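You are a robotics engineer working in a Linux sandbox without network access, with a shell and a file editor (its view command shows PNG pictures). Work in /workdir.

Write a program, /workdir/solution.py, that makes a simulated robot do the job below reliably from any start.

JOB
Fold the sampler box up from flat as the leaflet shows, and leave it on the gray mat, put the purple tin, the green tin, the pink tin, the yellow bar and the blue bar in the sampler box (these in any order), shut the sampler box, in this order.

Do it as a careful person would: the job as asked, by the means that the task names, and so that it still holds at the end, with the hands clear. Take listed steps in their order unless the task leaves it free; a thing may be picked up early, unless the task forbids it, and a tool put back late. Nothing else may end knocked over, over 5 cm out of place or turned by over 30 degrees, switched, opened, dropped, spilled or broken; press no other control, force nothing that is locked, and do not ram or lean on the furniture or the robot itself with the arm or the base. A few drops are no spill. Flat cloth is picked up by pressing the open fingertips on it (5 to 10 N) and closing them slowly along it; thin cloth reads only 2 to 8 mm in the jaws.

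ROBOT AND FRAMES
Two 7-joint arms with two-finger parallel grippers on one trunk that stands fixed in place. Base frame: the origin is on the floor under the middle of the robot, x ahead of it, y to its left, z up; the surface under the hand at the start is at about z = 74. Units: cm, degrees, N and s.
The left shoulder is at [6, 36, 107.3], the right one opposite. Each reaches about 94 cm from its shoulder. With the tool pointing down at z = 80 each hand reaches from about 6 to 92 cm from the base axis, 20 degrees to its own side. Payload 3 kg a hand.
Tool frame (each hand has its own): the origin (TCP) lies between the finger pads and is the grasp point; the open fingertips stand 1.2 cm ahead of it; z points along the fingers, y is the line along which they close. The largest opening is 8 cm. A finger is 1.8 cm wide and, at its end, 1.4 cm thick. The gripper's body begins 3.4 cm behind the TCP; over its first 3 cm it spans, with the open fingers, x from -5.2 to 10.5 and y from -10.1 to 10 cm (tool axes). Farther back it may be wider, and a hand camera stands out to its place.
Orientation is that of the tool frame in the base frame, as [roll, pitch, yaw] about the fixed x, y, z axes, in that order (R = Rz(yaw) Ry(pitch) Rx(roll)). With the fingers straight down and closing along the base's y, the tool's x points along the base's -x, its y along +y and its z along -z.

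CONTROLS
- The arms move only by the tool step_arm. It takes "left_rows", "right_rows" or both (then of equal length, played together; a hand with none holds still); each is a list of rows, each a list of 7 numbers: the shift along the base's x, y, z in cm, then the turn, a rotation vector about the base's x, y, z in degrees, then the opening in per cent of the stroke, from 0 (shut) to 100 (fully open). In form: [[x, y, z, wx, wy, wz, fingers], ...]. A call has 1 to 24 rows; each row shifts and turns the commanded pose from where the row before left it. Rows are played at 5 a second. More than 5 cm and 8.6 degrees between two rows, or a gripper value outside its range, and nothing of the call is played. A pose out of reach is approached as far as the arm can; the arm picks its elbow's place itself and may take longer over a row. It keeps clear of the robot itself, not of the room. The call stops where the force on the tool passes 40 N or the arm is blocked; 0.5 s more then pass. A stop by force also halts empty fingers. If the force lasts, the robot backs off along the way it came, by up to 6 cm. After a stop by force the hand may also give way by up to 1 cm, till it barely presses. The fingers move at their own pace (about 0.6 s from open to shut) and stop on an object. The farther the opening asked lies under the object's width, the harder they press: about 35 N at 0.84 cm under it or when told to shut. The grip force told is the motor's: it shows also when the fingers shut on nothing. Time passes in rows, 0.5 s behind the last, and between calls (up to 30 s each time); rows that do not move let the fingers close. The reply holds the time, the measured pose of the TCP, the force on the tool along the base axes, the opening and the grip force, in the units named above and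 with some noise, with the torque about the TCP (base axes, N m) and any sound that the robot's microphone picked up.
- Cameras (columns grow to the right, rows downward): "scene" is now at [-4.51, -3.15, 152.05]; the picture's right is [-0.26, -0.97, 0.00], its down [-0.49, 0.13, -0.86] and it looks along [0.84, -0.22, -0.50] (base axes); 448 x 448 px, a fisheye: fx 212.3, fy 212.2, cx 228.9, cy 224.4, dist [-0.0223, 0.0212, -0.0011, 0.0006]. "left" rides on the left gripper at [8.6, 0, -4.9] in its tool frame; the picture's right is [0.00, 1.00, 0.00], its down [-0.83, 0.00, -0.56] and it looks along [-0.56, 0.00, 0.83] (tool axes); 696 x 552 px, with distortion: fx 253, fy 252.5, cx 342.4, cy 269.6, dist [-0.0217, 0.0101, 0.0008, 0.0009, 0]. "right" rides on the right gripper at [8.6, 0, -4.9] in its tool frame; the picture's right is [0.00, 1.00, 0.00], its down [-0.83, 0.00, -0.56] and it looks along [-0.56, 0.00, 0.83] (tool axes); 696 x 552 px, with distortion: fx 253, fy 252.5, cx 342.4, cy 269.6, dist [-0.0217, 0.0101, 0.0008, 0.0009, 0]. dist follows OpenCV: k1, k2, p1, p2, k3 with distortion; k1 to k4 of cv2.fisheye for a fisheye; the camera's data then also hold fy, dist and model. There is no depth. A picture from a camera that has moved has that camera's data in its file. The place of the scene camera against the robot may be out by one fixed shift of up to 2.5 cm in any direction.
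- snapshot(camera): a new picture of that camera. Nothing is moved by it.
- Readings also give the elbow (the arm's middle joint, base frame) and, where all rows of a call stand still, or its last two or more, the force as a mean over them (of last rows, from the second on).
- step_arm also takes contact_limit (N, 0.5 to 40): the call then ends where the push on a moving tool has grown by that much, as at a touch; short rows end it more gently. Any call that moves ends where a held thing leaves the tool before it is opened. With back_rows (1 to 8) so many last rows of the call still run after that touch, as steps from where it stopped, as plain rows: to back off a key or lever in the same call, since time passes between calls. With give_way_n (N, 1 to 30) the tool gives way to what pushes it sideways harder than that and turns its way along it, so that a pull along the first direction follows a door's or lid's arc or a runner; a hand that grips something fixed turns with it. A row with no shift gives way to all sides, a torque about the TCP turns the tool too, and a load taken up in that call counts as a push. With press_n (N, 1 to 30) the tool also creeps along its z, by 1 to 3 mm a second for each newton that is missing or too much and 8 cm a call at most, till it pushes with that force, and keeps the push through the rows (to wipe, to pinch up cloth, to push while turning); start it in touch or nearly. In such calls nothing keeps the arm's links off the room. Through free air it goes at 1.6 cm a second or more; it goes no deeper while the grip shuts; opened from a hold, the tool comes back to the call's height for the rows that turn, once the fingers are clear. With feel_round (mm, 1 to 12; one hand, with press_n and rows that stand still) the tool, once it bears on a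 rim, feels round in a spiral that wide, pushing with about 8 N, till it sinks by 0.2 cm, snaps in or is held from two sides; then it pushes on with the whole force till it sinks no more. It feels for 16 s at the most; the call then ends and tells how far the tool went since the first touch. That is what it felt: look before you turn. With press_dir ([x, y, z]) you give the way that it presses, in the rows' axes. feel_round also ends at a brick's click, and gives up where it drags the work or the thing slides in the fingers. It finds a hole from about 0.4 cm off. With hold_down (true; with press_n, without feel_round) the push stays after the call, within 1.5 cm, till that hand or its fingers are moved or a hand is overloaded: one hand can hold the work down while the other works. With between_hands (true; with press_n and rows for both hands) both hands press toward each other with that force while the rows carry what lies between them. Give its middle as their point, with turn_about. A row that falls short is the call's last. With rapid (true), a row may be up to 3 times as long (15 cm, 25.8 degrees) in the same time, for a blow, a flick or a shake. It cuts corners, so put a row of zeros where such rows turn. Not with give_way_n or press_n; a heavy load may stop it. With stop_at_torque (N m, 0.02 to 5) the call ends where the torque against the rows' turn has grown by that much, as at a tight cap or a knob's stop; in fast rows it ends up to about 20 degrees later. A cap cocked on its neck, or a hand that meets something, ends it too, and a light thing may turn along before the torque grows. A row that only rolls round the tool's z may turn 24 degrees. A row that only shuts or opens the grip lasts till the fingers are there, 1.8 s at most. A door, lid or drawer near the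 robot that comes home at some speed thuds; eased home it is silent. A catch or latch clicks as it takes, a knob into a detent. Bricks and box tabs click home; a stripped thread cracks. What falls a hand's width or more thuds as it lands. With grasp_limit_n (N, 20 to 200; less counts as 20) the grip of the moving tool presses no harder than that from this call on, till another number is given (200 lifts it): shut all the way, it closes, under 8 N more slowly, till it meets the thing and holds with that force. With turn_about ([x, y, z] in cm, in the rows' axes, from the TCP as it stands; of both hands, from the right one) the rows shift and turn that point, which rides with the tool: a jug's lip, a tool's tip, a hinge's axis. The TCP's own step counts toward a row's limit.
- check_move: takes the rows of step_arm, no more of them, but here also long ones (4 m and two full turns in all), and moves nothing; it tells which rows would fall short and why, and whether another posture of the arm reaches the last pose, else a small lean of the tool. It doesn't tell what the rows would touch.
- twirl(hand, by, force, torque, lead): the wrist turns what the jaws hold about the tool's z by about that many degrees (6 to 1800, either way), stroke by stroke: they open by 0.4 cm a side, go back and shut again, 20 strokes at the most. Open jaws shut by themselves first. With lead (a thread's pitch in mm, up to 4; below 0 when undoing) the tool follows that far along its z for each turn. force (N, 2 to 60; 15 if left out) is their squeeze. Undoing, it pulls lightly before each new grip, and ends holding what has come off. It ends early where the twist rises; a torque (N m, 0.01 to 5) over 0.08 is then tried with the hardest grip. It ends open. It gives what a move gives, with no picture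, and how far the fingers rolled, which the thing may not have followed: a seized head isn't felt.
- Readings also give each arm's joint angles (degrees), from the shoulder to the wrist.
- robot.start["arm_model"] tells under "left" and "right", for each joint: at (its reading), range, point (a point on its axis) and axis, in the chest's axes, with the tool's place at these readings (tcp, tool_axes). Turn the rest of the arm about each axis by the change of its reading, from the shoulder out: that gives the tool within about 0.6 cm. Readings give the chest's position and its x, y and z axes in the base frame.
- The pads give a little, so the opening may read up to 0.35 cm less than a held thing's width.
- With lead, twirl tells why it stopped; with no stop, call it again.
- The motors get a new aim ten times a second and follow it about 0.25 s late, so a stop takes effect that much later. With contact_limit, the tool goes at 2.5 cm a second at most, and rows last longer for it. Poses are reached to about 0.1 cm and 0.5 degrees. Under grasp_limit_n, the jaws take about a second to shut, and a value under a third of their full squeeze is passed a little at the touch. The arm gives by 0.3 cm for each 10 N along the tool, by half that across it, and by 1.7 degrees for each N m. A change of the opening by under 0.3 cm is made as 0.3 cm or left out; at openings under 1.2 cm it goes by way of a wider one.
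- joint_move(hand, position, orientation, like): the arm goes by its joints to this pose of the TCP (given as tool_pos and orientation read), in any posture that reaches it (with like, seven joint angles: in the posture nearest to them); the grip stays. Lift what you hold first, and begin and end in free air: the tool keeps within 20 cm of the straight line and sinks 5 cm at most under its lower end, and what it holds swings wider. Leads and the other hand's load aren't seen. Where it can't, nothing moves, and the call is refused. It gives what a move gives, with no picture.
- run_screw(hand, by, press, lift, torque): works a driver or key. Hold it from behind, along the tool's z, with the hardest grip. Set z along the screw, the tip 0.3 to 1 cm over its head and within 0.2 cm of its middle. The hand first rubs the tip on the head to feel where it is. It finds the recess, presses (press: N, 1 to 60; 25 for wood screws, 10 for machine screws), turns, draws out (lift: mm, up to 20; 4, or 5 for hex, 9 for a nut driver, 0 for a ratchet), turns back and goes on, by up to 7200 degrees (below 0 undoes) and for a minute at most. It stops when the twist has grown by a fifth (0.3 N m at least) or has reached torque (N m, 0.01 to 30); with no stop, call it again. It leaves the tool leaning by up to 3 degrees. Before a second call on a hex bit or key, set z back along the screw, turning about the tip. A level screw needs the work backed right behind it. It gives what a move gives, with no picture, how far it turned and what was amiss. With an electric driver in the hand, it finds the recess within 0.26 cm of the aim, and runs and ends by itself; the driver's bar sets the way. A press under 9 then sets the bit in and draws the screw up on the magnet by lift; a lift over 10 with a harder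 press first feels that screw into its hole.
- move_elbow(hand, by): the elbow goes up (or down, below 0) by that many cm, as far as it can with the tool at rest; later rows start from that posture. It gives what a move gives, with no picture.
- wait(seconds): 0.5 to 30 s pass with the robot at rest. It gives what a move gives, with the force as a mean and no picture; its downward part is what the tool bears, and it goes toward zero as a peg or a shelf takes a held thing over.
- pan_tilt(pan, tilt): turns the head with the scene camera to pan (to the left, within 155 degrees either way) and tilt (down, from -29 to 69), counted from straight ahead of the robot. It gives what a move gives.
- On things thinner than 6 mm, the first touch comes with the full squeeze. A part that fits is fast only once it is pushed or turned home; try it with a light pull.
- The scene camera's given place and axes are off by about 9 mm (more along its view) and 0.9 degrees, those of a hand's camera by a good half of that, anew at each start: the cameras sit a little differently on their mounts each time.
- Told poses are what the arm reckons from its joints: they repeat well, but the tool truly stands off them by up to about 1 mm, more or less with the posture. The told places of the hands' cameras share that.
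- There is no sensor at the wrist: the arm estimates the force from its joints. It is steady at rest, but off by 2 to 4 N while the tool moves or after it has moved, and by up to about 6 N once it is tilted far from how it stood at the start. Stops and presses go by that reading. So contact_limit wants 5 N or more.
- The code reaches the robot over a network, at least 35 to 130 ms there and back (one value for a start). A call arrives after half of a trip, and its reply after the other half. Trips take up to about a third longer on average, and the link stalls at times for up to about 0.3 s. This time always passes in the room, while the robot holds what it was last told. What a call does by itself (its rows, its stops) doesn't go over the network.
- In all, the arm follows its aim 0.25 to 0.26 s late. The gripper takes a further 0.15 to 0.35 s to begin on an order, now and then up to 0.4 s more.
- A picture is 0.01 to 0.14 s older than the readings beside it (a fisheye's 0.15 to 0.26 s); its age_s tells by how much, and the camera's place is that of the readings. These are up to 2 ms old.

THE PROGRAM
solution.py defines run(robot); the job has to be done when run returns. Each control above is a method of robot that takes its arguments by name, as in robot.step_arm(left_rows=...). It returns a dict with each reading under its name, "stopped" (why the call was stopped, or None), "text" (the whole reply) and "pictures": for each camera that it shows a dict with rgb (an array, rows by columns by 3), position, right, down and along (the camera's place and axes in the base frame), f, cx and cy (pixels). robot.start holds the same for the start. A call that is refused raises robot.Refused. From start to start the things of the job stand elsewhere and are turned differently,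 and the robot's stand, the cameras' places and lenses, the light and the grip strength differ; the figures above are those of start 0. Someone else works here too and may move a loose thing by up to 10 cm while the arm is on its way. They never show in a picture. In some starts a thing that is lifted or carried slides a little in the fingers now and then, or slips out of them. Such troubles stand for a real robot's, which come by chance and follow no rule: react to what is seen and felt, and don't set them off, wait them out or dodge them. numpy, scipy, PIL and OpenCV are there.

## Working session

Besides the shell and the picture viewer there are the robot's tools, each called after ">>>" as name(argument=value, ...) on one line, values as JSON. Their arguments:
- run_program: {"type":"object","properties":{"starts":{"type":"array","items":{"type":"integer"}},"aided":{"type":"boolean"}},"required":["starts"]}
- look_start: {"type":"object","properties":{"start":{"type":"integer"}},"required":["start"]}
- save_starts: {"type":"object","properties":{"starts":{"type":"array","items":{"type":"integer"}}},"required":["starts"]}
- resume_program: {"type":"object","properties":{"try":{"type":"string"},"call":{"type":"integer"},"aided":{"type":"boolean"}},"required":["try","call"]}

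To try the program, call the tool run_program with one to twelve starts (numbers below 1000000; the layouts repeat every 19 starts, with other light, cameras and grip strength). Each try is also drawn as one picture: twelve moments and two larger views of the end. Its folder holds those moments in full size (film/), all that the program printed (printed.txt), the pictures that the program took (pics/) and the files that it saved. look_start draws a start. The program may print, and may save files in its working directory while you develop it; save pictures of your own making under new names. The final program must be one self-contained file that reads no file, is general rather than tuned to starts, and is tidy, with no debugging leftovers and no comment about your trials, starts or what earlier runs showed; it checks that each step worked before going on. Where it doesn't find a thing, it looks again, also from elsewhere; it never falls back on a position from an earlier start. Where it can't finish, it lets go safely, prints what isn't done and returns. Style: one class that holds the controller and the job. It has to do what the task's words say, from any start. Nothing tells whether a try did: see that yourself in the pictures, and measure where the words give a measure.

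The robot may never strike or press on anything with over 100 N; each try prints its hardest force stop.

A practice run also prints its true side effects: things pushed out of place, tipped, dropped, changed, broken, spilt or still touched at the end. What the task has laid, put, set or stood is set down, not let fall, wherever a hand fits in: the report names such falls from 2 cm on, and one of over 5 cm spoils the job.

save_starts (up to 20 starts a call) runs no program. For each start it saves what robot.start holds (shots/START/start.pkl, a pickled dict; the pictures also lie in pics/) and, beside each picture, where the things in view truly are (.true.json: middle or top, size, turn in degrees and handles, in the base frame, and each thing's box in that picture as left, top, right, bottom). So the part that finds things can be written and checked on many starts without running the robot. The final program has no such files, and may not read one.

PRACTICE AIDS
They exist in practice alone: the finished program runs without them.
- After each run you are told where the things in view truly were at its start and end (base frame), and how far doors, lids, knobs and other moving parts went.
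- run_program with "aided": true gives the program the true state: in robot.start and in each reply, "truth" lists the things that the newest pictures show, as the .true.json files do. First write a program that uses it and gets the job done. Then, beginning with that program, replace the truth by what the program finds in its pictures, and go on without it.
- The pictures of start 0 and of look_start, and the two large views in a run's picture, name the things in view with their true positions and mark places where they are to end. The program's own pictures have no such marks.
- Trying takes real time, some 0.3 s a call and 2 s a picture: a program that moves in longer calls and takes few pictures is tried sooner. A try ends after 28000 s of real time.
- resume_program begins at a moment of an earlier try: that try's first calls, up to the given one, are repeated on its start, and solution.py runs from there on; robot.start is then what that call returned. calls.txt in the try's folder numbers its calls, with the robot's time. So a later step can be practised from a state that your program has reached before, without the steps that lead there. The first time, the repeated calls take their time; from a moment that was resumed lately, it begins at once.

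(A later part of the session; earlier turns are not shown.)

>>> run_program(starts=[200,201,202,203,204,205,206,207,208,209])

```text
start 200: the program ran to its end; ended at 678 s after 390 calls; force stops 0; side effects: none; picture: runs/082_start200/film.png
truly, at the start (base frame, cm): sampler box middle [58.9, -17.3, 74.2], turned -155.0 degrees; gray mat top [62.1, -11.0, 74.0], turned -90.0 degrees; purple tin middle [63.0, 24.7, 75.9], turned 111.0 degrees; sampler box inside top [58.9, -17.4, 74.3], turned -155.0 degrees; green tin middle [71.4, 28.0, 75.9], turned 111.0 degrees; pink tin middle [79.8, 31.2, 75.9], turned 111.0 degrees; yellow bar middle [69.5, 19.1, 75.9], turned 111.0 degrees; blue bar middle [78.8, 22.7, 75.9], turned 111.0 degrees; sampler box back wall middle [63.2, -26.5, 74.2], turned to -0.0 degrees (shut 90.0, open 0.0); sampler box left back ear middle [73.8, -21.5, 74.2], turned to 0.0 degrees (shut 90.0, open 0.0); sampler box left side middle [69.5, -12.3, 74.2], turned to -0.0 degrees (shut 90.0, open 0.0); sampler box lid middle [67.4, -35.4, 74.2], turned to 0.0 degrees (shut 90.0, open 0.0); sampler box right back ear middle [52.6, -31.5, 74.2], turned to 0.0 degrees (shut 90.0, open 0.0); sampler box right side middle [48.2, -22.3, 74.2], turned to -0.0 degrees (shut 90.0, open 0.0); sampler box left lid wing middle [77.2, -31.1, 74.2], turned to 0.0 degrees (shut 90.0, open 0.0); sampler box front wall middle [54.5, -8.1, 74.2], turned to -0.0 degrees (shut 90.0, open 0.0)
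truly, at the end (base frame, cm): sampler box wall top middle [58.7, -6.8, 79.4], turned to 88.2 degrees (shut 90.0, open 0.0); sampler box front wall middle [58.7, -6.5, 76.8], turned to 89.5 degrees (shut 90.0, open 0.0); sampler box lid flap middle [58.7, -7.5, 77.3], turned to 87.8 degrees (shut 90.0, open 0.0); sampler box lid middle [58.6, -14.7, 79.5], turned to 91.9 degrees (shut 90.0, open 0.0); sampler box right side middle [49.5, -14.0, 76.8], turned to 89.2 degrees (shut 90.0, open 0.0); sampler box left side middle [67.8, -14.2, 76.8], turned to 89.2 degrees (shut 90.0, open 0.0); sampler box back wall middle [58.6, -21.7, 76.8], turned to 87.7 degrees (shut 90.0, open 0.0); guest towel middle [79.6, -60.2, 75.9], its own corners [[74.0, -49.3, 74.3], [72.4, -63.2, 75.9], [68.6, -71.2, 74.7], [81.5, -50.6, 79.0]], 33% lying open; cream prep board middle [72.8, 24.5, 74.5], turned 111.0 degrees; box leaflet middle [90.1, -11.0, 87.3], turned -90.0 degrees
truly, parts that move: sampler box back wall turns from 90 (shut) to 0 (open) degrees: -0 at the start, -0.1 to 90.6 on the way, 87.7 at the end; sampler box left back ear turns from 90 (shut) to 0 (open) degrees: 0 at the start, -7.8 to 172 on the way, 89.5 at the end; sampler box left side turns from 90 (shut) to 0 (open) degrees: -0 at the start, -0 to 139.7 on the way, 89.2 at the end; sampler box lid turns from 90 (shut) to 0 (open) degrees: 0 at the start, -0.3 to 91.9 on the way, 91.9 at the end; sampler box right back ear turns from 90 (shut) to 0 (open) degrees: 0 at the start, -9.9 to 172 on the way, 89.6 at the end; sampler box right side turns from 90 (shut) to 0 (open) degrees: -0 at the start, -0 to 140.7 on the way, 89.2 at the end; sampler box left lid wing turns from 90 (shut) to 0 (open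) degrees: 0 at the start, 0 to 172 on the way, 97.5 at the end; sampler box front wall turns from 90 (shut) to 0 (open) degrees: -0 at the start, -0 to 90.6 on the way, 89.5 at the end
The box is folded, packed and shut.

start 201: the program ran to its end; ended at 629 s after 389 calls; force stops 0; side effects: none; picture: runs/082_start201/film.png
truly, at the start (base frame, cm): sampler box middle [50.0, -8.2, 74.2], turned 169.0 degrees; gray mat top [52.1, -11.0, 74.0], turned -90.0 degrees; purple tin middle [48.4, 17.7, 75.9], turned -141.0 degrees; sampler box inside top [50.0, -8.3, 74.3], turned 169.0 degrees; green tin middle [42.8, 24.8, 75.9], turned -141.0 degrees; pink tin middle [37.2, 31.8, 75.9], turned -141.0 degrees; yellow bar middle [51.8, 25.6, 75.9], turned -141.0 degrees; blue bar middle [45.6, 33.4, 75.9], turned -141.0 degrees; box leaflet middle [80.1, -11.0, 87.3], turned -90.0 degrees; sampler box left side middle [61.5, -10.5, 74.2], turned to -0.0 degrees (shut 90.0, open 0.0); cream prep board middle [45.7, 27.1, 74.5], turned -141.0 degrees; sampler box left back ear middle [59.5, -20.4, 74.2], turned to 0.0 degrees (shut 90.0, open 0.0); sampler box left front ear middle [63.5, -0.5, 74.2], turned to -0.0 degrees (shut 90.0, open 0.0); sampler box back wall middle [48.0, -18.2, 74.2], turned to -0.0 degrees (shut 90.0, open 0.0); sampler box front wall middle [52.0, 1.8, 74.2], turned to -0.0 degrees (shut 90.0, open 0.0); sampler box left lid wing middle [56.6, -30.2, 74.2], turned to 0.0 degrees (shut 90.0, open 0.0)
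truly, at the end (base frame, cm): sampler box wall top middle [54.7, -5.4, 79.4], turned to 88.1 degrees (shut 90.0, open 0.0); sampler box lid flap middle [54.7, -6.1, 77.3], turned to 87.9 degrees (shut 90.0, open 0.0); sampler box front wall middle [54.6, -5.1, 76.8], turned to 89.5 degrees (shut 90.0, open 0.0); sampler box lid middle [54.8, -13.3, 79.5], turned to 91.8 degrees (shut 90.0, open 0.0); sampler box right side middle [45.6, -12.9, 76.8], turned to 89.2 degrees (shut 90.0, open 0.0); sampler box left side middle [64.0, -12.5, 76.8], turned to 89.2 degrees (shut 90.0, open 0.0); guest towel middle [69.6, -60.3, 75.9], its own corners [[64.0, -49.4, 74.3], [62.4, -63.2, 75.9], [58.6, -71.2, 74.7], [71.4, -50.6, 79.0]], 33% lying open; sampler box back wall middle [55.0, -20.3, 76.8], turned to 87.6 degrees (shut 90.0, open 0.0); box leaflet middle [80.1, -11.0, 87.3], turned -90.0 degrees; cream prep board middle [45.7, 27.1, 74.5], turned -141.0 degrees
truly, parts that move: sampler box left side turns from 90 (shut) to 0 (open) degrees: -0 at the start, -0 to 140.6 on the way, 89.2 at the end; sampler box left back ear turns from 90 (shut) to 0 (open) degrees: 0 at the start, -9.5 to 172 on the way, 89.5 at the end; sampler box left front ear turns from 90 (shut) to 0 (open) degrees: -0 at the start, -9.5 to 172 on the way, 89.6 at the end; sampler box back wall turns from 90 (shut) to 0 (open) degrees: -0 at the start, -0.2 to 90.6 on the way, 87.6 at the end; sampler box front wall turns from 90 (shut) to 0 (open) degrees: -0 at the start, -0 to 90.5 on the way, 89.5 at the end; sampler box left lid wing turns from 90 (shut) to 0 (open) degrees: 0 at the start, 0 to 171.5 on the way, 95.9 at the end; sampler box lid flap turns from 90 (shut) to 0 (open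) degrees: 0 at the start, 0 to 124.4 on the way, 87.9 at the end; sampler box lid turns from 90 (shut) to 0 (open) degrees: 0 at the start, -0.7 to 91.8 on the way, 91.8 at the end
The box is folded, packed and shut.

start 202: the program ran to its end; ended at 659 s after 386 calls; force stops 0; side effects: none; picture: runs/082_start202/film.png
truly, at the start (base frame, cm): sampler box middle [63.9, -7.5, 74.2], turned 154.0 degrees; gray mat top [67.1, -1.0, 74.0], turned -90.0 degrees; purple tin middle [62.6, 33.2, 75.9], turned 136.0 degrees; sampler box inside top [63.8, -7.6, 74.3], turned 154.0 degrees; green tin middle [68.8, 39.7, 75.9], turned 136.0 degrees; pink tin middle [75.1, 46.2, 75.9], turned 136.0 degrees; yellow bar middle [70.9, 30.8, 75.9], turned 136.0 degrees; blue bar middle [77.8, 38.0, 75.9], turned 136.0 degrees; sampler box right side middle [53.3, -2.3, 74.2], turned to 0.0 degrees (shut 90.0, open 0.0); sampler box right back ear middle [48.9, -11.5, 74.2], turned to 0.0 degrees (shut 90.0, open 0.0); sampler box right front ear middle [57.8, 6.8, 74.2], turned to -0.0 degrees (shut 90.0, open 0.0); sampler box back wall middle [59.4, -16.7, 74.2], turned to -0.0 degrees (shut 90.0, open 0.0); sampler box right lid wing middle [45.3, -21.0, 74.2], turned to 0.0 degrees (shut 90.0, open 0.0); sampler box front wall middle [68.3, 1.7, 74.2], turned to -0.0 degrees (shut 90.0, open 0.0); cream prep board middle [71.5, 37.1, 74.5], turned 136.0 degrees; sampler box wall top middle [69.6, 4.3, 74.2], turned to -0.0 degrees (shut 90.0, open 0.0)
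truly, at the end (base frame, cm): sampler box wall top middle [61.2, 4.0, 79.4], turned to 88.5 degrees (shut 90.0, open 0.0); sampler box lid flap middle [61.2, 3.3, 77.3], turned to 88.3 degrees (shut 90.0, open 0.0); sampler box front wall middle [61.2, 4.3, 76.8], turned to 89.5 degrees (shut 90.0, open 0.0); sampler box lid middle [60.8, -3.9, 79.5], turned to 91.5 degrees (shut 90.0, open 0.0); sampler box right side middle [51.7, -2.8, 76.8], turned to 89.2 degrees (shut 90.0, open 0.0); sampler box left side middle [70.0, -3.8, 76.8], turned to 89.2 degrees (shut 90.0, open 0.0); sampler box back wall middle [60.4, -10.9, 76.8], turned to 88.0 degrees (shut 90.0, open 0.0); cream prep board middle [71.5, 37.1, 74.5], turned 136.0 degrees; guest towel middle [84.6, -50.3, 75.9], its own corners [[79.0, -39.4, 74.3], [77.4, -53.2, 75.9], [73.6, -61.2, 74.7], [86.4, -40.6, 79.0]], 33% lying open; box leaflet middle [95.1, -1.0, 87.3], turned -90.0 degrees
truly, parts that move: sampler box right side turns from 90 (shut) to 0 (open) degrees: 0 at the start, 0 to 141.6 on the way, 89.2 at the end; sampler box right back ear turns from 90 (shut) to 0 (open) degrees: 0 at the start, -11.6 to 172 on the way, 92.6 at the end; sampler box right front ear turns from 90 (shut) to 0 (open) degrees: -0 at the start, -11.7 to 172 on the way, 89.6 at the end; sampler box back wall turns from 90 (shut) to 0 (open) degrees: -0 at the start, -0.3 to 90.6 on the way, 88 at the end; sampler box right lid wing turns from 90 (shut) to 0 (open) degrees: 0 at the start, 0 to 168.8 on the way, 94.9 at the end; sampler box front wall turns from 90 (shut) to 0 (open) degrees: -0 at the start, -0 to 90.5 on the way, 89.5 at the end; sampler box wall top turns from 90 (shut) to 0 (open) degrees: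 -0 at the start, -0.1 to 98.3 on the way, 88.5 at the end; sampler box lid flap turns from 90 (shut) to 0 (open) degrees: 0 at the start, 0 to 126 on the way, 88.3 at the end
The box is folded, packed and shut.

start 203: the program ran to its end; ended at 693 s after 410 calls; force stops 1, the hardest at 40 N; side effects: none; picture: runs/082_start203/film.png
truly, at the start (base frame, cm): sampler box middle [48.4, -10.5, 74.2], turned 170.0 degrees; gray mat top [52.1, -11.0, 74.0], turned -90.0 degrees; purple tin middle [56.9, 32.3, 75.9], turned 70.0 degrees; sampler box inside top [48.4, -10.6, 74.3], turned 170.0 degrees; green tin middle [65.4, 29.2, 75.9], turned 70.0 degrees; pink tin middle [73.8, 26.1, 75.9], turned 70.0 degrees; yellow bar middle [58.1, 23.8, 75.9], turned 70.0 degrees; blue bar middle [67.5, 20.4, 75.9], turned 70.0 degrees; cream prep board middle [64.1, 25.7, 74.5], turned 70.0 degrees; sampler box left side middle [60.0, -12.6, 74.2], turned to -0.0 degrees (shut 90.0, open 0.0); sampler box back wall middle [46.6, -20.5, 74.2], turned to -0.0 degrees (shut 90.0, open 0.0); sampler box left back ear middle [58.2, -22.5, 74.2], turned to 0.0 degrees (shut 90.0, open 0.0); sampler box front wall middle [50.3, -0.4, 74.2], turned to -0.0 degrees (shut 90.0, open 0.0); sampler box left front ear middle [61.8, -2.5, 74.2], turned to -0.0 degrees (shut 90.0, open 0.0); box leaflet middle [80.1, -11.0, 87.3], turned -90.0 degrees; sampler box wall top middle [50.8, 2.4, 74.2], turned to -0.0 degrees (shut 90.0, open 0.0)
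truly, at the end (base frame, cm): sampler box wall top middle [54.4, -5.2, 79.4], turned to 87.7 degrees (shut 90.0, open 0.0); sampler box lid flap middle [54.4, -6.0, 77.3], turned to 88.1 degrees (shut 90.0, open 0.0); sampler box front wall middle [54.4, -5.0, 76.8], turned to 89.5 degrees (shut 90.0, open 0.0); sampler box inner wall middle [54.4, -5.6, 76.8], turned to 91.5 degrees (shut 90.0, open 0.0); sampler box lid middle [54.6, -13.1, 79.4], turned to 91.7 degrees (shut 90.0, open 0.0); sampler box left side middle [63.7, -12.3, 76.8], turned to 89.2 degrees (shut 90.0, open 0.0); sampler box right side middle [45.4, -12.7, 76.8], turned to 89.2 degrees (shut 90.0, open 0.0); guest towel middle [69.6, -60.3, 75.9], its own corners [[64.0, -49.4, 74.3], [62.4, -63.2, 75.9], [58.6, -71.2, 74.7], [71.4, -50.6, 79.0]], 33% lying open; sampler box back wall middle [54.7, -20.2, 76.8], turned to 88.0 degrees (shut 90.0, open 0.0); box leaflet middle [80.1, -11.0, 87.3], turned -90.0 degrees; cream prep board middle [64.1, 25.7, 74.5], turned 70.0 degrees
truly, parts that move: sampler box left side turns from 90 (shut) to 0 (open) degrees: -0 at the start, -0 to 139.8 on the way, 89.2 at the end; sampler box back wall turns from 90 (shut) to 0 (open) degrees: -0 at the start, -0.3 to 90.6 on the way, 88 at the end; sampler box left back ear turns from 90 (shut) to 0 (open) degrees: 0 at the start, -7.8 to 172 on the way, 93.1 at the end; sampler box front wall turns from 90 (shut) to 0 (open) degrees: -0 at the start, -0 to 90.6 on the way, 89.5 at the end; sampler box left front ear turns from 90 (shut) to 0 (open) degrees: -0 at the start, -7.9 to 172 on the way, 89.6 at the end; sampler box wall top turns from 90 (shut) to 0 (open) degrees: -0 at the start, -0.1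 to 97.8 on the way, 87.7 at the end; sampler box left lid wing turns from 90 (shut) to 0 (open) degrees: 0 at the start, 0 to 170.6 on the way, 95.7 at the end; sampler box lid flap turns from 90 (shut) to 0 (open) degrees: 0 at the start, 0 to 123.4 on the way, 88.1 at the end
pack the green tin: the fingers missed the green tin
The box is folded, packed and shut.

start 204: the program ran to its end; ended at 739 s after 420 calls; force stops 0; side effects: none; picture: runs/082_start204/film.png
truly, at the start (base frame, cm): sampler box middle [56.4, -2.6, 74.2], turned -165.0 degrees; gray mat top [57.1, -6.0, 74.0], turned -90.0 degrees; purple tin middle [54.9, 36.3, 75.9], turned 79.0 degrees; sampler box inside top [56.4, -2.8, 74.3], turned -165.0 degrees; green tin middle [63.7, 34.6, 75.9], turned 79.0 degrees; pink tin middle [72.6, 33.0, 75.9], turned 79.0 degrees; yellow bar middle [57.4, 28.1, 75.9], turned 79.0 degrees; blue bar middle [67.2, 26.3, 75.9], turned 79.0 degrees; box leaflet middle [85.1, -6.0, 87.3], turned -90.0 degrees; sampler box left back ear middle [70.3, -9.5, 74.2], turned to 0.0 degrees (shut 90.0, open 0.0); sampler box back wall middle [58.9, -12.5, 74.2], turned to -0.0 degrees (shut 90.0, open 0.0); sampler box left lid wing middle [71.8, -19.6, 74.2], turned to 0.0 degrees (shut 90.0, open 0.0); sampler box lid middle [61.4, -21.9, 74.2], turned to 0.0 degrees (shut 90.0, open 0.0); sampler box left side middle [67.7, 0.3, 74.2], turned to -0.0 degrees (shut 90.0, open 0.0); cream prep board middle [63.0, 31.0, 74.5], turned 79.0 degrees; sampler box lid flap middle [63.7, -30.9, 74.2], turned to 0.0 degrees (shut 90.0, open 0.0)
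truly, at the end (base frame, cm): sampler box wall top middle [58.1, -1.3, 79.4], turned to 87.9 degrees (shut 90.0, open 0.0); sampler box lid flap middle [58.1, -2.1, 77.3], turned to 88.4 degrees (shut 90.0, open 0.0); sampler box front wall middle [58.1, -1.1, 76.8], turned to 89.5 degrees (shut 90.0, open 0.0); sampler box inner wall middle [58.1, -1.7, 76.8], turned to 91.3 degrees (shut 90.0, open 0.0); sampler box lid middle [58.3, -9.2, 79.5], turned to 91.4 degrees (shut 90.0, open 0.0); sampler box right side middle [49.2, -8.9, 76.8], turned to 89.2 degrees (shut 90.0, open 0.0); sampler box left side middle [67.5, -8.4, 76.8], turned to 89.2 degrees (shut 90.0, open 0.0); guest towel middle [74.6, -55.3, 75.9], its own corners [[69.0, -44.4, 74.3], [67.4, -58.2, 75.9], [63.6, -66.2, 74.7], [76.4, -45.6, 79.0]], 33% lying open; sampler box back wall middle [58.5, -16.3, 76.8], turned to 88.0 degrees (shut 90.0, open 0.0); box leaflet middle [85.1, -6.0, 87.3], turned -90.0 degrees; cream prep board middle [63.0, 31.0, 74.5], turned 79.0 degrees
truly, parts that move: sampler box left back ear turns from 90 (shut) to 0 (open) degrees: 0 at the start, -8.8 to 172 on the way, 93.4 at the end; sampler box back wall turns from 90 (shut) to 0 (open) degrees: -0 at the start, -0.1 to 90.6 on the way, 88 at the end; sampler box left lid wing turns from 90 (shut) to 0 (open) degrees: 0 at the start, 0 to 168.9 on the way, 94.8 at the end; sampler box lid turns from 90 (shut) to 0 (open) degrees: 0 at the start, -0.4 to 91.4 on the way, 91.4 at the end; sampler box left side turns from 90 (shut) to 0 (open) degrees: -0 at the start, -0 to 140.2 on the way, 89.2 at the end; sampler box lid flap turns from 90 (shut) to 0 (open) degrees: 0 at the start, 0 to 124 on the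 way, 88.4 at the end; sampler box right lid wing turns from 90 (shut) to 0 (open) degrees: 0 at the start, 0 to 166.7 on the way, 93.7 at the end; sampler box inner wall turns from 90 (shut) to 0 (open) degrees: -0 at the start, -2.7 to 108.5 on the way, 91.3 at the end
fold the front: the box is not as it was
The box is folded, packed and shut.

start 205: the program ran to its end; ended at 733 s after 430 calls; force stops 0; side effects: none; picture: runs/082_start205/film.png
truly, at the start (base frame, cm): sampler box middle [59.2, -16.1, 74.2], turned -171.0 degrees; gray mat top [57.1, -11.0, 74.0], turned -90.0 degrees; purple tin middle [60.4, 15.4, 75.9], turned -115.0 degrees; sampler box inside top [59.2, -16.3, 74.3], turned -171.0 degrees; green tin middle [52.3, 19.3, 75.9], turned -115.0 degrees; pink tin middle [44.1, 23.1, 75.9], turned -115.0 degrees; yellow bar middle [60.0, 24.0, 75.9], turned -115.0 degrees; blue bar middle [51.0, 28.3, 75.9], turned -115.0 degrees; cream prep board middle [53.8, 22.6, 74.5], turned -115.0 degrees; sampler box front wall middle [57.5, -6.0, 74.2], turned to -0.0 degrees (shut 90.0, open 0.0); sampler box wall top middle [57.1, -3.2, 74.2], turned to -0.0 degrees (shut 90.0, open 0.0); sampler box right side middle [47.5, -18.0, 74.2], turned to -0.0 degrees (shut 90.0, open 0.0); sampler box right front ear middle [45.9, -7.9, 74.2], turned to -0.0 degrees (shut 90.0, open 0.0); sampler box back wall middle [60.8, -26.2, 74.2], turned to -0.0 degrees (shut 90.0, open 0.0); sampler box inner wall middle [56.6, -0.3, 74.2], turned to -0.0 degrees (shut 90.0, open 0.0); sampler box left side middle [70.8, -14.2, 74.2], turned to -0.0 degrees (shut 90.0, open 0.0)
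truly, at the end (base frame, cm): sampler box middle [58.6, -12.5, 74.2], turned 180.0 degrees; sampler box wall top middle [58.6, -5.2, 79.4], turned to 87.8 degrees (shut 90.0, open 0.0); sampler box lid flap middle [58.6, -5.9, 77.3], turned to 88.0 degrees (shut 90.0, open 0.0); sampler box front wall middle [58.6, -4.9, 76.8], turned to 89.5 degrees (shut 90.0, open 0.0); sampler box lid middle [58.6, -13.1, 79.5], turned to 91.8 degrees (shut 90.0, open 0.0); sampler box left side middle [67.7, -12.6, 76.8], turned to 89.2 degrees (shut 90.0, open 0.0); sampler box right side middle [49.4, -12.5, 76.8], turned to 89.2 degrees (shut 90.0, open 0.0); sampler box back wall middle [58.5, -20.2, 76.8], turned to 87.8 degrees (shut 90.0, open 0.0); guest towel middle [74.6, -60.2, 75.9], its own corners [[69.0, -49.3, 74.3], [67.4, -63.2, 75.9], [63.6, -71.2, 74.7], [76.5, -50.6, 79.0]], 33% lying open; cream prep board middle [53.8, 22.6, 74.5], turned -115.0 degrees; box leaflet middle [85.1, -11.0, 87.3], turned -90.0 degrees
truly, parts that move: sampler box front wall turns from 90 (shut) to 0 (open) degrees: -0 at the start, -0 to 90.5 on the way, 89.5 at the end; sampler box wall top turns from 90 (shut) to 0 (open) degrees: -0 at the start, -0.1 to 98 on the way, 87.8 at the end; sampler box right side turns from 90 (shut) to 0 (open) degrees: -0 at the start, -0 to 142.1 on the way, 89.2 at the end; sampler box right front ear turns from 90 (shut) to 0 (open) degrees: -0 at the start, -12.7 to 172 on the way, 89.6 at the end; sampler box back wall turns from 90 (shut) to 0 (open) degrees: -0 at the start, -0.1 to 90.6 on the way, 87.8 at the end; sampler box inner wall turns from 90 (shut) to 0 (open) degrees: -0 at the start, -0 to 107.7 on the way, 91.4 at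 the end; sampler box left side turns from 90 (shut) to 0 (open) degrees: -0 at the start, -0 to 139.9 on the way, 89.2 at the end; sampler box right lid wing turns from 90 (shut) to 0 (open) degrees: 0 at the start, 0 to 167.9 on the way, 94.4 at the end
The box is folded, packed and shut.

start 206: the program ran to its end; ended at 712 s after 418 calls; force stops 0; side effects: none; picture: runs/082_start206/film.png
truly, at the start (base frame, cm): sampler box middle [60.3, -7.4, 74.2], turned -164.0 degrees; gray mat top [67.1, -6.0, 74.0], turned -90.0 degrees; purple tin middle [73.9, 38.8, 75.9], turned -10.0 degrees; sampler box inside top [60.4, -7.5, 74.3], turned -164.0 degrees; green tin middle [72.3, 29.9, 75.9], turned -10.0 degrees; pink tin middle [70.7, 21.1, 75.9], turned -10.0 degrees; yellow bar middle [65.7, 36.2, 75.9], turned -10.0 degrees; blue bar middle [63.9, 26.3, 75.9], turned -10.0 degrees; cream prep board middle [68.7, 30.6, 74.5], turned -10.0 degrees; sampler box right back ear middle [51.7, -20.3, 74.2], turned to 0.0 degrees (shut 90.0, open 0.0); sampler box right side middle [49.0, -10.5, 74.2], turned to 0.0 degrees (shut 90.0, open 0.0); sampler box back wall middle [63.1, -17.2, 74.2], turned to -0.0 degrees (shut 90.0, open 0.0); sampler box right lid wing middle [55.4, -29.8, 74.2], turned to 0.0 degrees (shut 90.0, open 0.0); sampler box right front ear middle [46.3, -0.7, 74.2], turned to -0.0 degrees (shut 90.0, open 0.0); sampler box inner wall middle [56.0, 8.0, 74.2], turned to -0.0 degrees (shut 90.0, open 0.0); sampler box lid middle [65.7, -26.6, 74.2], turned to 0.0 degrees (shut 90.0, open 0.0)
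truly, at the end (base frame, cm): sampler box wall top middle [60.2, -0.3, 79.4], turned to 88.5 degrees (shut 90.0, open 0.0); sampler box lid flap middle [60.2, -1.1, 77.4], turned to 88.2 degrees (shut 90.0, open 0.0); sampler box front wall middle [60.2, -0.1, 76.8], turned to 89.5 degrees (shut 90.0, open 0.0); sampler box lid middle [59.9, -8.3, 79.5], turned to 91.5 degrees (shut 90.0, open 0.0); sampler box right side middle [50.7, -7.2, 76.8], turned to 89.2 degrees (shut 90.0, open 0.0); sampler box left side middle [69.0, -8.0, 76.8], turned to 89.2 degrees (shut 90.0, open 0.0); sampler box back wall middle [59.5, -15.3, 76.8], turned to 87.7 degrees (shut 90.0, open 0.0); cream prep board middle [68.7, 30.6, 74.5], turned -10.0 degrees; guest towel middle [84.6, -55.3, 75.9], its own corners [[79.0, -44.4, 74.3], [77.4, -58.2, 75.9], [73.6, -66.2, 74.7], [86.4, -45.6, 79.0]], 33% lying open; box leaflet middle [95.1, -6.0, 87.3], turned -90.0 degrees
truly, parts that move: sampler box right back ear turns from 90 (shut) to 0 (open) degrees: 0 at the start, -9.6 to 172 on the way, 90.8 at the end; sampler box right side turns from 90 (shut) to 0 (open) degrees: 0 at the start, 0 to 140.6 on the way, 89.2 at the end; sampler box back wall turns from 90 (shut) to 0 (open) degrees: -0 at the start, -0.3 to 90.6 on the way, 87.7 at the end; sampler box right lid wing turns from 90 (shut) to 0 (open) degrees: 0 at the start, 0 to 168.5 on the way, 94.7 at the end; sampler box right front ear turns from 90 (shut) to 0 (open) degrees: -0 at the start, -9.6 to 172 on the way, 89.6 at the end; sampler box inner wall turns from 90 (shut) to 0 (open) degrees: -0 at the start, -0 to 107.1 on the way, 90.7 at the end; sampler box lid turns from 90 (shut) to 0 (open) degrees: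 0 at the start, -0.5 to 91.5 on the way, 91.5 at the end; sampler box lid flap turns from 90 (shut) to 0 (open) degrees: 0 at the start, 0 to 123.3 on the way, 88.2 at the end
The box is folded, packed and shut.

start 207: the program ran to its end; ended at 686 s after 411 calls; force stops 0; side effects: none; picture: runs/082_start207/film.png
truly, at the start (base frame, cm): sampler box middle [59.0, -12.3, 74.2], turned -173.0 degrees; gray mat top [57.1, -11.0, 74.0], turned -90.0 degrees; purple tin middle [53.9, 22.3, 75.9], turned 129.0 degrees; sampler box inside top [59.0, -12.4, 74.3], turned -173.0 degrees; green tin middle [61.0, 27.9, 75.9], turned 129.0 degrees; pink tin middle [68.0, 33.5, 75.9], turned 129.0 degrees; yellow bar middle [61.8, 18.9, 75.9], turned 129.0 degrees; blue bar middle [69.6, 25.1, 75.9], turned 129.0 degrees; sampler box right side middle [47.3, -13.8, 74.2], turned to -0.0 degrees (shut 90.0, open 0.0); sampler box right back ear middle [48.7, -23.9, 74.2], turned to 0.0 degrees (shut 90.0, open 0.0); sampler box right front ear middle [46.0, -3.7, 74.2], turned to -0.0 degrees (shut 90.0, open 0.0); sampler box back wall middle [60.3, -22.4, 74.2], turned to -0.0 degrees (shut 90.0, open 0.0); sampler box front wall middle [57.7, -2.2, 74.2], turned to -0.0 degrees (shut 90.0, open 0.0); cream prep board middle [63.3, 25.0, 74.5], turned 129.0 degrees; sampler box wall top middle [57.3, 0.7, 74.2], turned to -0.0 degrees (shut 90.0, open 0.0); sampler box inner wall middle [56.9, 3.6, 74.2], turned to -0.0 degrees (shut 90.0, open 0.0)
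truly, at the end (base frame, cm): sampler box wall top middle [57.5, -5.4, 79.4], turned to 87.6 degrees (shut 90.0, open 0.0); sampler box lid flap middle [57.5, -6.2, 77.4], turned to 88.2 degrees (shut 90.0, open 0.0); sampler box front wall middle [57.5, -5.2, 76.8], turned to 89.5 degrees (shut 90.0, open 0.0); sampler box lid middle [57.6, -13.4, 79.5], turned to 91.5 degrees (shut 90.0, open 0.0); sampler box right side middle [48.5, -12.9, 76.8], turned to 89.2 degrees (shut 90.0, open 0.0); sampler box left side middle [66.8, -12.6, 76.8], turned to 89.2 degrees (shut 90.0, open 0.0); sampler box back wall middle [57.8, -20.4, 76.8], turned to 87.9 degrees (shut 90.0, open 0.0); guest towel middle [74.6, -60.2, 75.9], its own corners [[69.0, -49.3, 74.3], [67.4, -63.2, 75.9], [63.6, -71.2, 74.7], [76.5, -50.6, 79.0]], 33% lying open; cream prep board middle [63.3, 25.0, 74.5], turned 129.0 degrees; box leaflet middle [85.1, -11.0, 87.3], turned -90.0 degrees
truly, parts that move: sampler box right side turns from 90 (shut) to 0 (open) degrees: -0 at the start, -0 to 139.1 on the way, 89.2 at the end; sampler box right back ear turns from 90 (shut) to 0 (open) degrees: 0 at the start, -6.5 to 172 on the way, 91.9 at the end; sampler box right front ear turns from 90 (shut) to 0 (open) degrees: -0 at the start, -6.6 to 172 on the way, 89.6 at the end; sampler box back wall turns from 90 (shut) to 0 (open) degrees: -0 at the start, -0.1 to 90.6 on the way, 87.9 at the end; sampler box front wall turns from 90 (shut) to 0 (open) degrees: -0 at the start, -0 to 90.6 on the way, 89.5 at the end; sampler box wall top turns from 90 (shut) to 0 (open) degrees: -0 at the start, -0.1 to 97.3 on the way, 87.6 at the end; sampler box inner wall turns from 90 (shut) to 0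 (open) degrees: -0 at the start, -0 to 107.6 on the way, 91.7 at the end; sampler box right lid wing turns from 90 (shut) to 0 (open) degrees: 0 at the start, 0 to 168.4 on the way, 94.3 at the end
The box is folded, packed and shut.

start 208: the program ran to its end; ended at 655 s after 391 calls; force stops 0; side effects: none; picture: runs/082_start208/film.png
truly, at the start (base frame, cm): sampler box middle [60.6, -6.0, 74.2], turned -173.0 degrees; gray mat top [62.1, -11.0, 74.0], turned -90.0 degrees; purple tin middle [57.4, 36.3, 75.9], turned 1.0 degrees; sampler box inside top [60.6, -6.1, 74.3], turned -173.0 degrees; green tin middle [57.6, 27.3, 75.9], turned 1.0 degrees; pink tin middle [57.8, 18.3, 75.9], turned 1.0 degrees; yellow bar middle [49.9, 32.2, 75.9], turned 1.0 degrees; blue bar middle [50.1, 22.2, 75.9], turned 1.0 degrees; sampler box back wall middle [61.7, -16.1, 74.2], turned to -0.0 degrees (shut 90.0, open 0.0); sampler box right side middle [48.9, -7.3, 74.2], turned to -0.0 degrees (shut 90.0, open 0.0); sampler box right back ear middle [50.1, -17.4, 74.2], turned to 0.0 degrees (shut 90.0, open 0.0); sampler box left side middle [72.3, -4.6, 74.2], turned to -0.0 degrees (shut 90.0, open 0.0); sampler box left back ear middle [73.4, -14.7, 74.2], turned to 0.0 degrees (shut 90.0, open 0.0); sampler box front wall middle [59.4, 4.2, 74.2], turned to -0.0 degrees (shut 90.0, open 0.0); sampler box lid middle [62.8, -25.8, 74.2], turned to 0.0 degrees (shut 90.0, open 0.0); cream prep board middle [53.9, 27.2, 74.5], turned 1.0 degrees
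truly, at the end (base frame, cm): sampler box wall top middle [58.7, -6.2, 79.4], turned to 88.3 degrees (shut 90.0, open 0.0); sampler box lid flap middle [58.7, -7.0, 79.4], turned to 92.9 degrees (shut 90.0, open 0.0); sampler box front wall middle [58.7, -5.9, 76.8], turned to 89.5 degrees (shut 90.0, open 0.0); sampler box lid middle [58.8, -14.3, 80.5], turned to 84.0 degrees (shut 90.0, open 0.0); sampler box right lid wing middle [50.2, -13.7, 78.5], turned to 94.5 degrees (shut 90.0, open 0.0); sampler box left side middle [67.9, -13.4, 76.8], turned to 89.2 degrees (shut 90.0, open 0.0); sampler box right side middle [49.6, -13.6, 76.8], turned to 89.2 degrees (shut 90.0, open 0.0); sampler box back wall middle [58.8, -21.2, 76.8], turned to 87.2 degrees (shut 90.0, open 0.0); guest towel middle [79.6, -60.2, 75.9], its own corners [[74.0, -49.3, 74.3], [72.4, -63.2, 75.9], [68.6, -71.2, 74.7], [81.5, -50.6, 79.0]], 33% lying open; cream prep board middle [53.9, 27.2, 74.5], turned 1.0 degrees; box leaflet middle [90.1, -11.0, 87.3], turned -90.0 degrees
truly, parts that move: sampler box back wall turns from 90 (shut) to 0 (open) degrees: -0 at the start, -0.4 to 90.6 on the way, 87.2 at the end; sampler box right side turns from 90 (shut) to 0 (open) degrees: -0 at the start, -0 to 140.1 on the way, 89.2 at the end; sampler box right back ear turns from 90 (shut) to 0 (open) degrees: 0 at the start, -8.5 to 172 on the way, 91.9 at the end; sampler box left side turns from 90 (shut) to 0 (open) degrees: -0 at the start, -0 to 141.2 on the way, 89.2 at the end; sampler box left back ear turns from 90 (shut) to 0 (open) degrees: 0 at the start, -10.9 to 172 on the way, 92 at the end; sampler box front wall turns from 90 (shut) to 0 (open) degrees: -0 at the start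, -0 to 90.5 on the way, 89.5 at the end; sampler box lid turns from 90 (shut) to 0 (open) degrees: 0 at the start, -0.3 to 84 on the way, 84 at the end; sampler box lid flap turns from 90 (shut) to 0 (open) degrees: 0 at the start, 0 to 125 on the way, 92.9 at the end
shut the lid: stopped in row 5 (left hand): the force on the tool changed by as much as was asked; the commanded pose now lies on the row's line, as far along as the tool got
The box is folded, packed and shut.

start 209: the program ran to its end; ended at 649 s after 390 calls; force stops 0; side effects: none; picture: runs/082_start209/film.png
truly, at the start (base frame, cm): sampler box middle [57.6, -7.1, 74.2], turned -158.0 degrees; gray mat top [62.1, -11.0, 74.0], turned -90.0 degrees; purple tin middle [60.6, 37.3, 75.9], turned 34.0 degrees; sampler box inside top [57.7, -7.2, 74.3], turned -158.0 degrees; green tin middle [65.7, 29.9, 75.9], turned 34.0 degrees; pink tin middle [70.7, 22.4, 75.9], turned 34.0 degrees; yellow bar middle [56.6, 29.8, 75.9], turned 34.0 degrees; blue bar middle [62.2, 21.5, 75.9], turned 34.0 degrees; sampler box right back ear middle [50.5, -20.8, 74.2], turned to 0.0 degrees (shut 90.0, open 0.0); sampler box right side middle [46.7, -11.4, 74.2], turned to 0.0 degrees (shut 90.0, open 0.0); sampler box back wall middle [61.4, -16.6, 74.2], turned to -0.0 degrees (shut 90.0, open 0.0); sampler box right lid wing middle [55.1, -29.9, 74.2], turned to 0.0 degrees (shut 90.0, open 0.0); sampler box right front ear middle [42.9, -1.9, 74.2], turned to -0.0 degrees (shut 90.0, open 0.0); cream prep board middle [62.6, 27.8, 74.5], turned 34.0 degrees; sampler box lid middle [65.0, -25.6, 74.2], turned to 0.0 degrees (shut 90.0, open 0.0); sampler box front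 wall middle [53.9, 2.4, 74.2], turned to -0.0 degrees (shut 90.0, open 0.0)
truly, at the end (base frame, cm): sampler box middle [58.2, -13.2, 74.2], turned -179.0 degrees; sampler box wall top middle [58.1, -5.9, 79.4], turned to 88.2 degrees (shut 90.0, open 0.0); sampler box lid flap middle [58.1, -6.7, 77.4], turned to 88.0 degrees (shut 90.0, open 0.0); sampler box front wall middle [58.1, -5.7, 76.8], turned to 89.5 degrees (shut 90.0, open 0.0); sampler box lid middle [58.3, -13.9, 79.5], turned to 91.7 degrees (shut 90.0, open 0.0); sampler box right side middle [49.1, -13.5, 76.8], turned to 89.2 degrees (shut 90.0, open 0.0); sampler box left side middle [67.4, -13.0, 76.8], turned to 89.2 degrees (shut 90.0, open 0.0); sampler box back wall middle [58.4, -20.9, 76.8], turned to 87.6 degrees (shut 90.0, open 0.0); guest towel middle [79.6, -60.2, 75.9], its own corners [[74.0, -49.3, 74.3], [72.4, -63.2, 75.9], [68.6, -71.2, 74.7], [81.5, -50.6, 79.0]], 33% lying open; cream prep board middle [62.6, 27.8, 74.5], turned 34.0 degrees; box leaflet middle [90.1, -11.0, 87.3], turned -90.0 degrees
truly, parts that move: sampler box right back ear turns from 90 (shut) to 0 (open) degrees: 0 at the start, -10.6 to 172 on the way, 89.5 at the end; sampler box right side turns from 90 (shut) to 0 (open) degrees: 0 at the start, 0 to 141.1 on the way, 89.2 at the end; sampler box back wall turns from 90 (shut) to 0 (open) degrees: -0 at the start, -0.1 to 90.6 on the way, 87.6 at the end; sampler box right lid wing turns from 90 (shut) to 0 (open) degrees: 0 at the start, 0 to 169.4 on the way, 95.4 at the end; sampler box right front ear turns from 90 (shut) to 0 (open) degrees: -0 at the start, -10.6 to 172 on the way, 89.6 at the end; sampler box lid turns from 90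 (shut) to 0 (open) degrees: 0 at the start, -0.4 to 91.7 on the way, 91.7 at the end; sampler box front wall turns from 90 (shut) to 0 (open) degrees: -0 at the start, -0 to 90.6 on the way, 89.5 at the end; sampler box lid flap turns from 90 (shut) to 0 (open) degrees: 0 at the start, 0 to 124.4 on the way, 88 at the end
The box is folded, packed and shut.
```

```bash
cd /workdir; tail -32 runs/082_start208/calls.txt | tr '\n' ';'; ls runs/082_start208/pics/*.png | tail -12; cat src/e_items.py | sed -n 1,175p
```

```text
360 607.1 s snapshot;361 607.2 s snapshot;362 608.1 s step_arm;363 611.6 s step_arm;364 614.2 s step_arm;365 617.3 s step_arm;366 617.4 s snapshot;367 617.6 s snapshot;368 618.4 s step_arm;369 618.5 s snapshot;370 618.7 s snapshot;371 621.9 s step_arm;372 621.9 s snapshot;373 622.0 s snapshot;374 623.9 s step_arm;375 624.9 s step_arm;376 625.9 s step_arm;377 629.4 s step_arm;378 632.2 s step_arm;379 634.6 s step_arm;380 634.7 s snapshot;381 637.0 s step_arm;382 639.4 s step_arm;383 641.8 s step_arm;384 643.6 s step_arm;385 645.8 s step_arm;386 647.3 s step_arm;387 650.3 s step_arm;388 651.3 s step_arm;389 654.3 s step_arm;390 654.5 s snapshot;391 654.6 s snapshot;runs/082_start208/pics/399_left.png
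runs/082_start208/pics/406_left.png
runs/082_start208/pics/407_left.png
runs/082_start208/pics/412_left.png
runs/082_start208/pics/413_left.png
runs/082_start208/pics/415_left.png
runs/082_start208/pics/416_left.png
runs/082_start208/pics/418_left.png
runs/082_start208/pics/419_right.png
runs/082_start208/pics/427_left.png
runs/082_start208/pics/437_left.png
runs/082_start208/pics/438_right.png
    # ------------------------------------------------------------------ packing

    def find_item(self, name):
        """Looks for an item from high up, first where it was lost. Gives it and the points of the other items."""
        lookouts = [(self.mat + (x, y), facing) for x, y, facing in ((-10, 30, 0), (-6, -2, -90), (-6, 16, -45), (-8, 44, 0), (4, 26, 60))]
        for spot, facing in ([] if self.lost is None else [(self.lost, -90)]) + lookouts:
            arm = spot - CAMERA_OUT * (self.axes @ turn(UP, facing))[:2, 0] - SHOULDER['left']
            place = SHOULDER['left'] + arm * min(REACH / np.linalg.norm(arm), 1)
            self.go('left', [self.at(self.local([*place, MAT_Z + 22]), facing, gap=8)])
            self.lift_elbows()
            view = self.view('left')
            item = self.spot([view], name, MAT_Z + 0.6, 0.1)
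            if item and item['misfit'] < 0.4:
                others = [self.spot([view], each, MAT_Z + 0.6, 0.1) for each in SLOTS if each != name]
                return item, self.local(np.vstack([np.zeros((0, 3))] + [other['points'] for other in others if other]))
        raise RuntimeError(f'the {name} is not to be seen')

    @staticmethod
    def clearance(place, *obstacles):
        """How far a place is, on the level, from the box's walls and other obstacles."""
        return np.linalg.norm(np.vstack([WALLS, *obstacles])[:, :2] - place[:2], axis=1).min()

    def grip(self, name, item, others):
        """The facing and width at which to take an item and how far the jaws may open, or None if the fingers have no room."""
        place, body, rated = self.local(item['place']), self.local(item['points'])[:, :2], []
        facings = wrap(cv2.minAreaRect(np.float32(body))[2] + np.arange(0, 360, 15))
        widths = np.ptp(body @ [-sin(facings), cos(facings)], axis=0)
        usable = (widths < np.minimum(np.roll(widths, 1), np.roll(widths, -1)) + 0.1) & (np.abs(facings) < 110)
        for facing, width in zip(facings[usable], widths[usable]):
            room = 1.4
            for points, thickness in ((others if place[2] < 1.6 else others[:0], FINGER), (WALLS, 2.7)):
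                aside, along, _ = np.abs((points - place) @ turn(UP, facing)).T
                room = np.min(along[(aside < 1.2) & (along > width / 2 - 0.3)] - width / 2 - thickness, initial=room)
            if room > 0.2:
                worth = room - abs(facing) / 300 - 0.6 * abs(width - WIDTH[name[-3:]])
                rated.append((worth, facing, width, width + 2 * max(room - 0.2, 0.3)))
        return max(rated)[1:] if rated else None

    def outlook(self, item, wanted):
        """The facing, near the wanted one, at which the box does not hide an item from the camera."""
        def cost(facing):
            eye = item['place'] + self.axes @ turn(UP, facing) @ (CAMERA_OUT, 0, 14)
            return (self.first_hit(self.frames(self.state), eye, item['points'] + UP * 0.5)[1] < 1).mean() + abs(facing - wanted) / 2000

        return min([wanted, *range(-105, 106, 15)], key=cost)

    def sight(self, name):
        """Two close views give an item's place, the height that it lies at and how it lies."""
        item, others = self.find_item(name)
        for _ in range(3):
            (x, y, _), views = self.local(item['place']), []
            facing = self.outlook(item, (self.grip(name, item, others) or (0,))[0])
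            aside = 5 * turn(UP, facing)[:, 1]
            for point in ((x, y, 9.5) + aside * np.sign(aside @ ((0, -15, 0) - np.array([x, y, 0]))), (x, y, 8)):
                self.go('left', [self.at(point, facing, gap=8)])
                views.append(self.view('left'))
            item = self.spot(views, name, MAT_Z + 0.6, 1.0) or self.spot(views[1:], name, MAT_Z + 0.6, 0.1)
            if not item:
                break
            if item['misfit'] < 0.2 and np.linalg.norm(self.local(item['place'])[:2] - (x, y)) < 2:
                return item, others
        raise RuntimeError(f'the {name} was not where it had been seen')

    def holds(self):
        return abs(self.now['left_finger_gap'] - self.load['width']) < 0.5

    def take(self, name, item, others, facing, width, gap):
        """Near the box the fingers go less deep, so that the gripper's body stays above the walls.

        An item that is held aslant or by the wrong sides gets a free spot before the box, to be put down there first.
        """
        (x, y, middle), floor = self.local(item['middle']), max(item['place'][2] - MAT_Z, 0)
        z = max(floor + 0.5, middle - 1.2, 1.15 if self.clearance((x, y)) < 11.5 else 0)
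        self.go('left', [self.at((x, y, 8), facing, gap=gap, rows=4)])
        if not self.try_move(left=[self.at((x, y, z), facing, step=0.5)], contact_limit=12):
            z = self.tips('left')[2] + 0.1
            if z > middle + 0.5:
                raise RuntimeError(f'the fingers did not get down beside the {name}')
            self.go('left', [self.at((x, y, z), facing)])
        self.go('left', [dict(gap=0, rows=7)], grasp_limit_n=20)
        self.load, self.lost = dict(name=name, width=width, below=z - floor, source=self.pose('left')), None
        if item['tilt'] > 12 or abs(width - WIDTH[name[-3:]]) > 0.4:
            self.load['aside'] = max([(across, -16) for across in (0, 5, -5, 10)], key=lambda spot: min(self.clearance(spot, others), 7.5))
        if not self.holds():
            raise RuntimeError(f'the fingers missed the {name}')
        self.go('left', [self.at((x, y, 7 + self.load['below']), facing, step=2)])

    def stroke(self, start, facing, shift, **options):
        """The shut left fingers come down to a point, or onto what lies there, and move on by a shift."""
        self.go('left', [self.at((*start[:2], 9), facing, gap=0, rows=5)])
        self.try_move(left=[self.at(start, facing, step=0.4)], contact_limit=7)
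        self.go('left', [dict(rows=2), self.by(*shift, step=0.4)], **options)
        self.rise(9, 'left')
        self.lost = self.pose('left')[0][:2]

    def tip_over(self, item):
        """Pushes an item that stands on edge over onto its underside."""
        x, y, _ = -item['normal'] @ self.axes
        angle, top = np.degrees(np.arctan2(y, x)), self.local(item['points'])[:, 2].max()
        start = np.append(self.local(item['place'])[:2] - 2.7 * np.array([cos(angle), sin(angle)]), top - 1)
        self.stroke(start, wrap(2 * angle) / 2, (4 * cos(angle), 4 * sin(angle), 0.8))

    def make_room(self, name, item, others):
        """Drags a hemmed-in item by its top to where the fingers have room."""
        def worth(shift):
            moved = {key: item[key] + self.axes @ shift for key in ('place', 'points')}
            return self.clearance(self.local(moved['place']), others) + bool(self.grip(name, moved, others))

        shift = max((reach * turn(UP, angle)[:, 0] for reach in (1, 2, 3) for angle in range(0, 360, 30)), key=worth)
        self.stroke(self.local(item['middle']) + UP * 0.6, self.outlook(item, 0), 1.1 * shift, press_n=5, press_dir=[0, 0, -1])

    def set_down(self, path):
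        """Lowers the held item along the path, as far as it goes freely, and lets go of it."""
        if not self.try_move(left=path, contact_limit=10):
            if not self.holds() or self.pose('left')[0][2] > path[-1]['place'][2] + 2:
                raise RuntimeError(self.now['stopped'] or 'a pose is out of reach')
        gap, self.load = self.load['width'] + 0.7, None
        self.go('left', [dict(gap=gap, rows=4), dict(by=UP * 8, step=2)])

    def put_aside(self):
        spot, below = self.load['aside'], self.load['below']
        self.go('left', [self.at((*spot, 7 + below), -90)])
        self.set_down([self.at((*spot, below + 0.1), -90, step=0.5)])
        self.lost = self.pose('left')[0][:2]

    def put_in(self, name, look):
        """An item comes in over the middle of the front wall, goes down there, and on to its slot just above the floor.

        One that is packed a second time goes straight down to its slot, as the middle is taken by then.
        """
        (x, y, facing), below = SLOTS[name], self.load['below']
        stops = [(x, y)] if name in self.packed else [(0.4 * x, -1.5), (x, min(y, -0.5)), (x, y)]
        outside = [(0.4 * x, -13)] if self.tips('left')[1] < -15 else []
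        self.go('left', [self.at((*spot, 7 + below), facing) for spot in outside + stops[:1]])
        if look:
            self.look('left')
        place, turned = self.pose('left')
        held = self.spot([self.view('left')], name, place[2] - TIP - below, 0.1)
        slid = (held['place'] - place) @ turned[:, 0] if held and held['misfit'] < 0.22 and held['tilt'] < 12 else 0.0
        shift = -turned[:, 0] @ self.axes * (slid if abs(slid) > 0.4 else 0.0)
        self.go('left', [self.at(shift + (*stops[0], 7 + below), facing)])
        self.set_down([self.at(shift + (*stop, max(1.2, CARD + below + 0.25)), facing, step=0.5) for stop in stops])

    def pack(self, name):
        """Packs an item, or brings one that lies badly a step nearer to being packed."""
        fetch = not self.load
        if fetch:
            item, others = self.sight(name)
            grip = self.grip(name, item, others)
            if item['tilt'] > 75 and self.clearance(self.local(item['place']), others) > 6.5:
                return self.tip_over(item)
            if not grip:
                return self.make_room(name, item, others)
            self.take(name, item, others, *grip)
        if 'aside' in self.load:
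            self.put_aside()
        else:
            self.put_in(name, look=fetch)

    def astray(self, *names):
        """Those of the items that are not seen inside the box, clear of the lid and of where its wings and flap come down."""
        missing = list(names)
        for x, y in ((0, 6), (2.5, 9), (-2.5, 3)):
            self.go('left', [self.at((x, y, 12), -90)])
            self.lift_elbows()
            self.look('left')
            view = self.view('left')
            for name in tuple(missing):
                item = self.spot([view], name, MAT_Z + CARD, 0.1)
                if item and item['misfit'] < 0.25 and (np.abs(self.local(item['points']) - (0, 0.5, 0)) < (8.5, 6.8, 5)).all():
                    missing.remove(name)
            if not missing:
                break
        return missing
```

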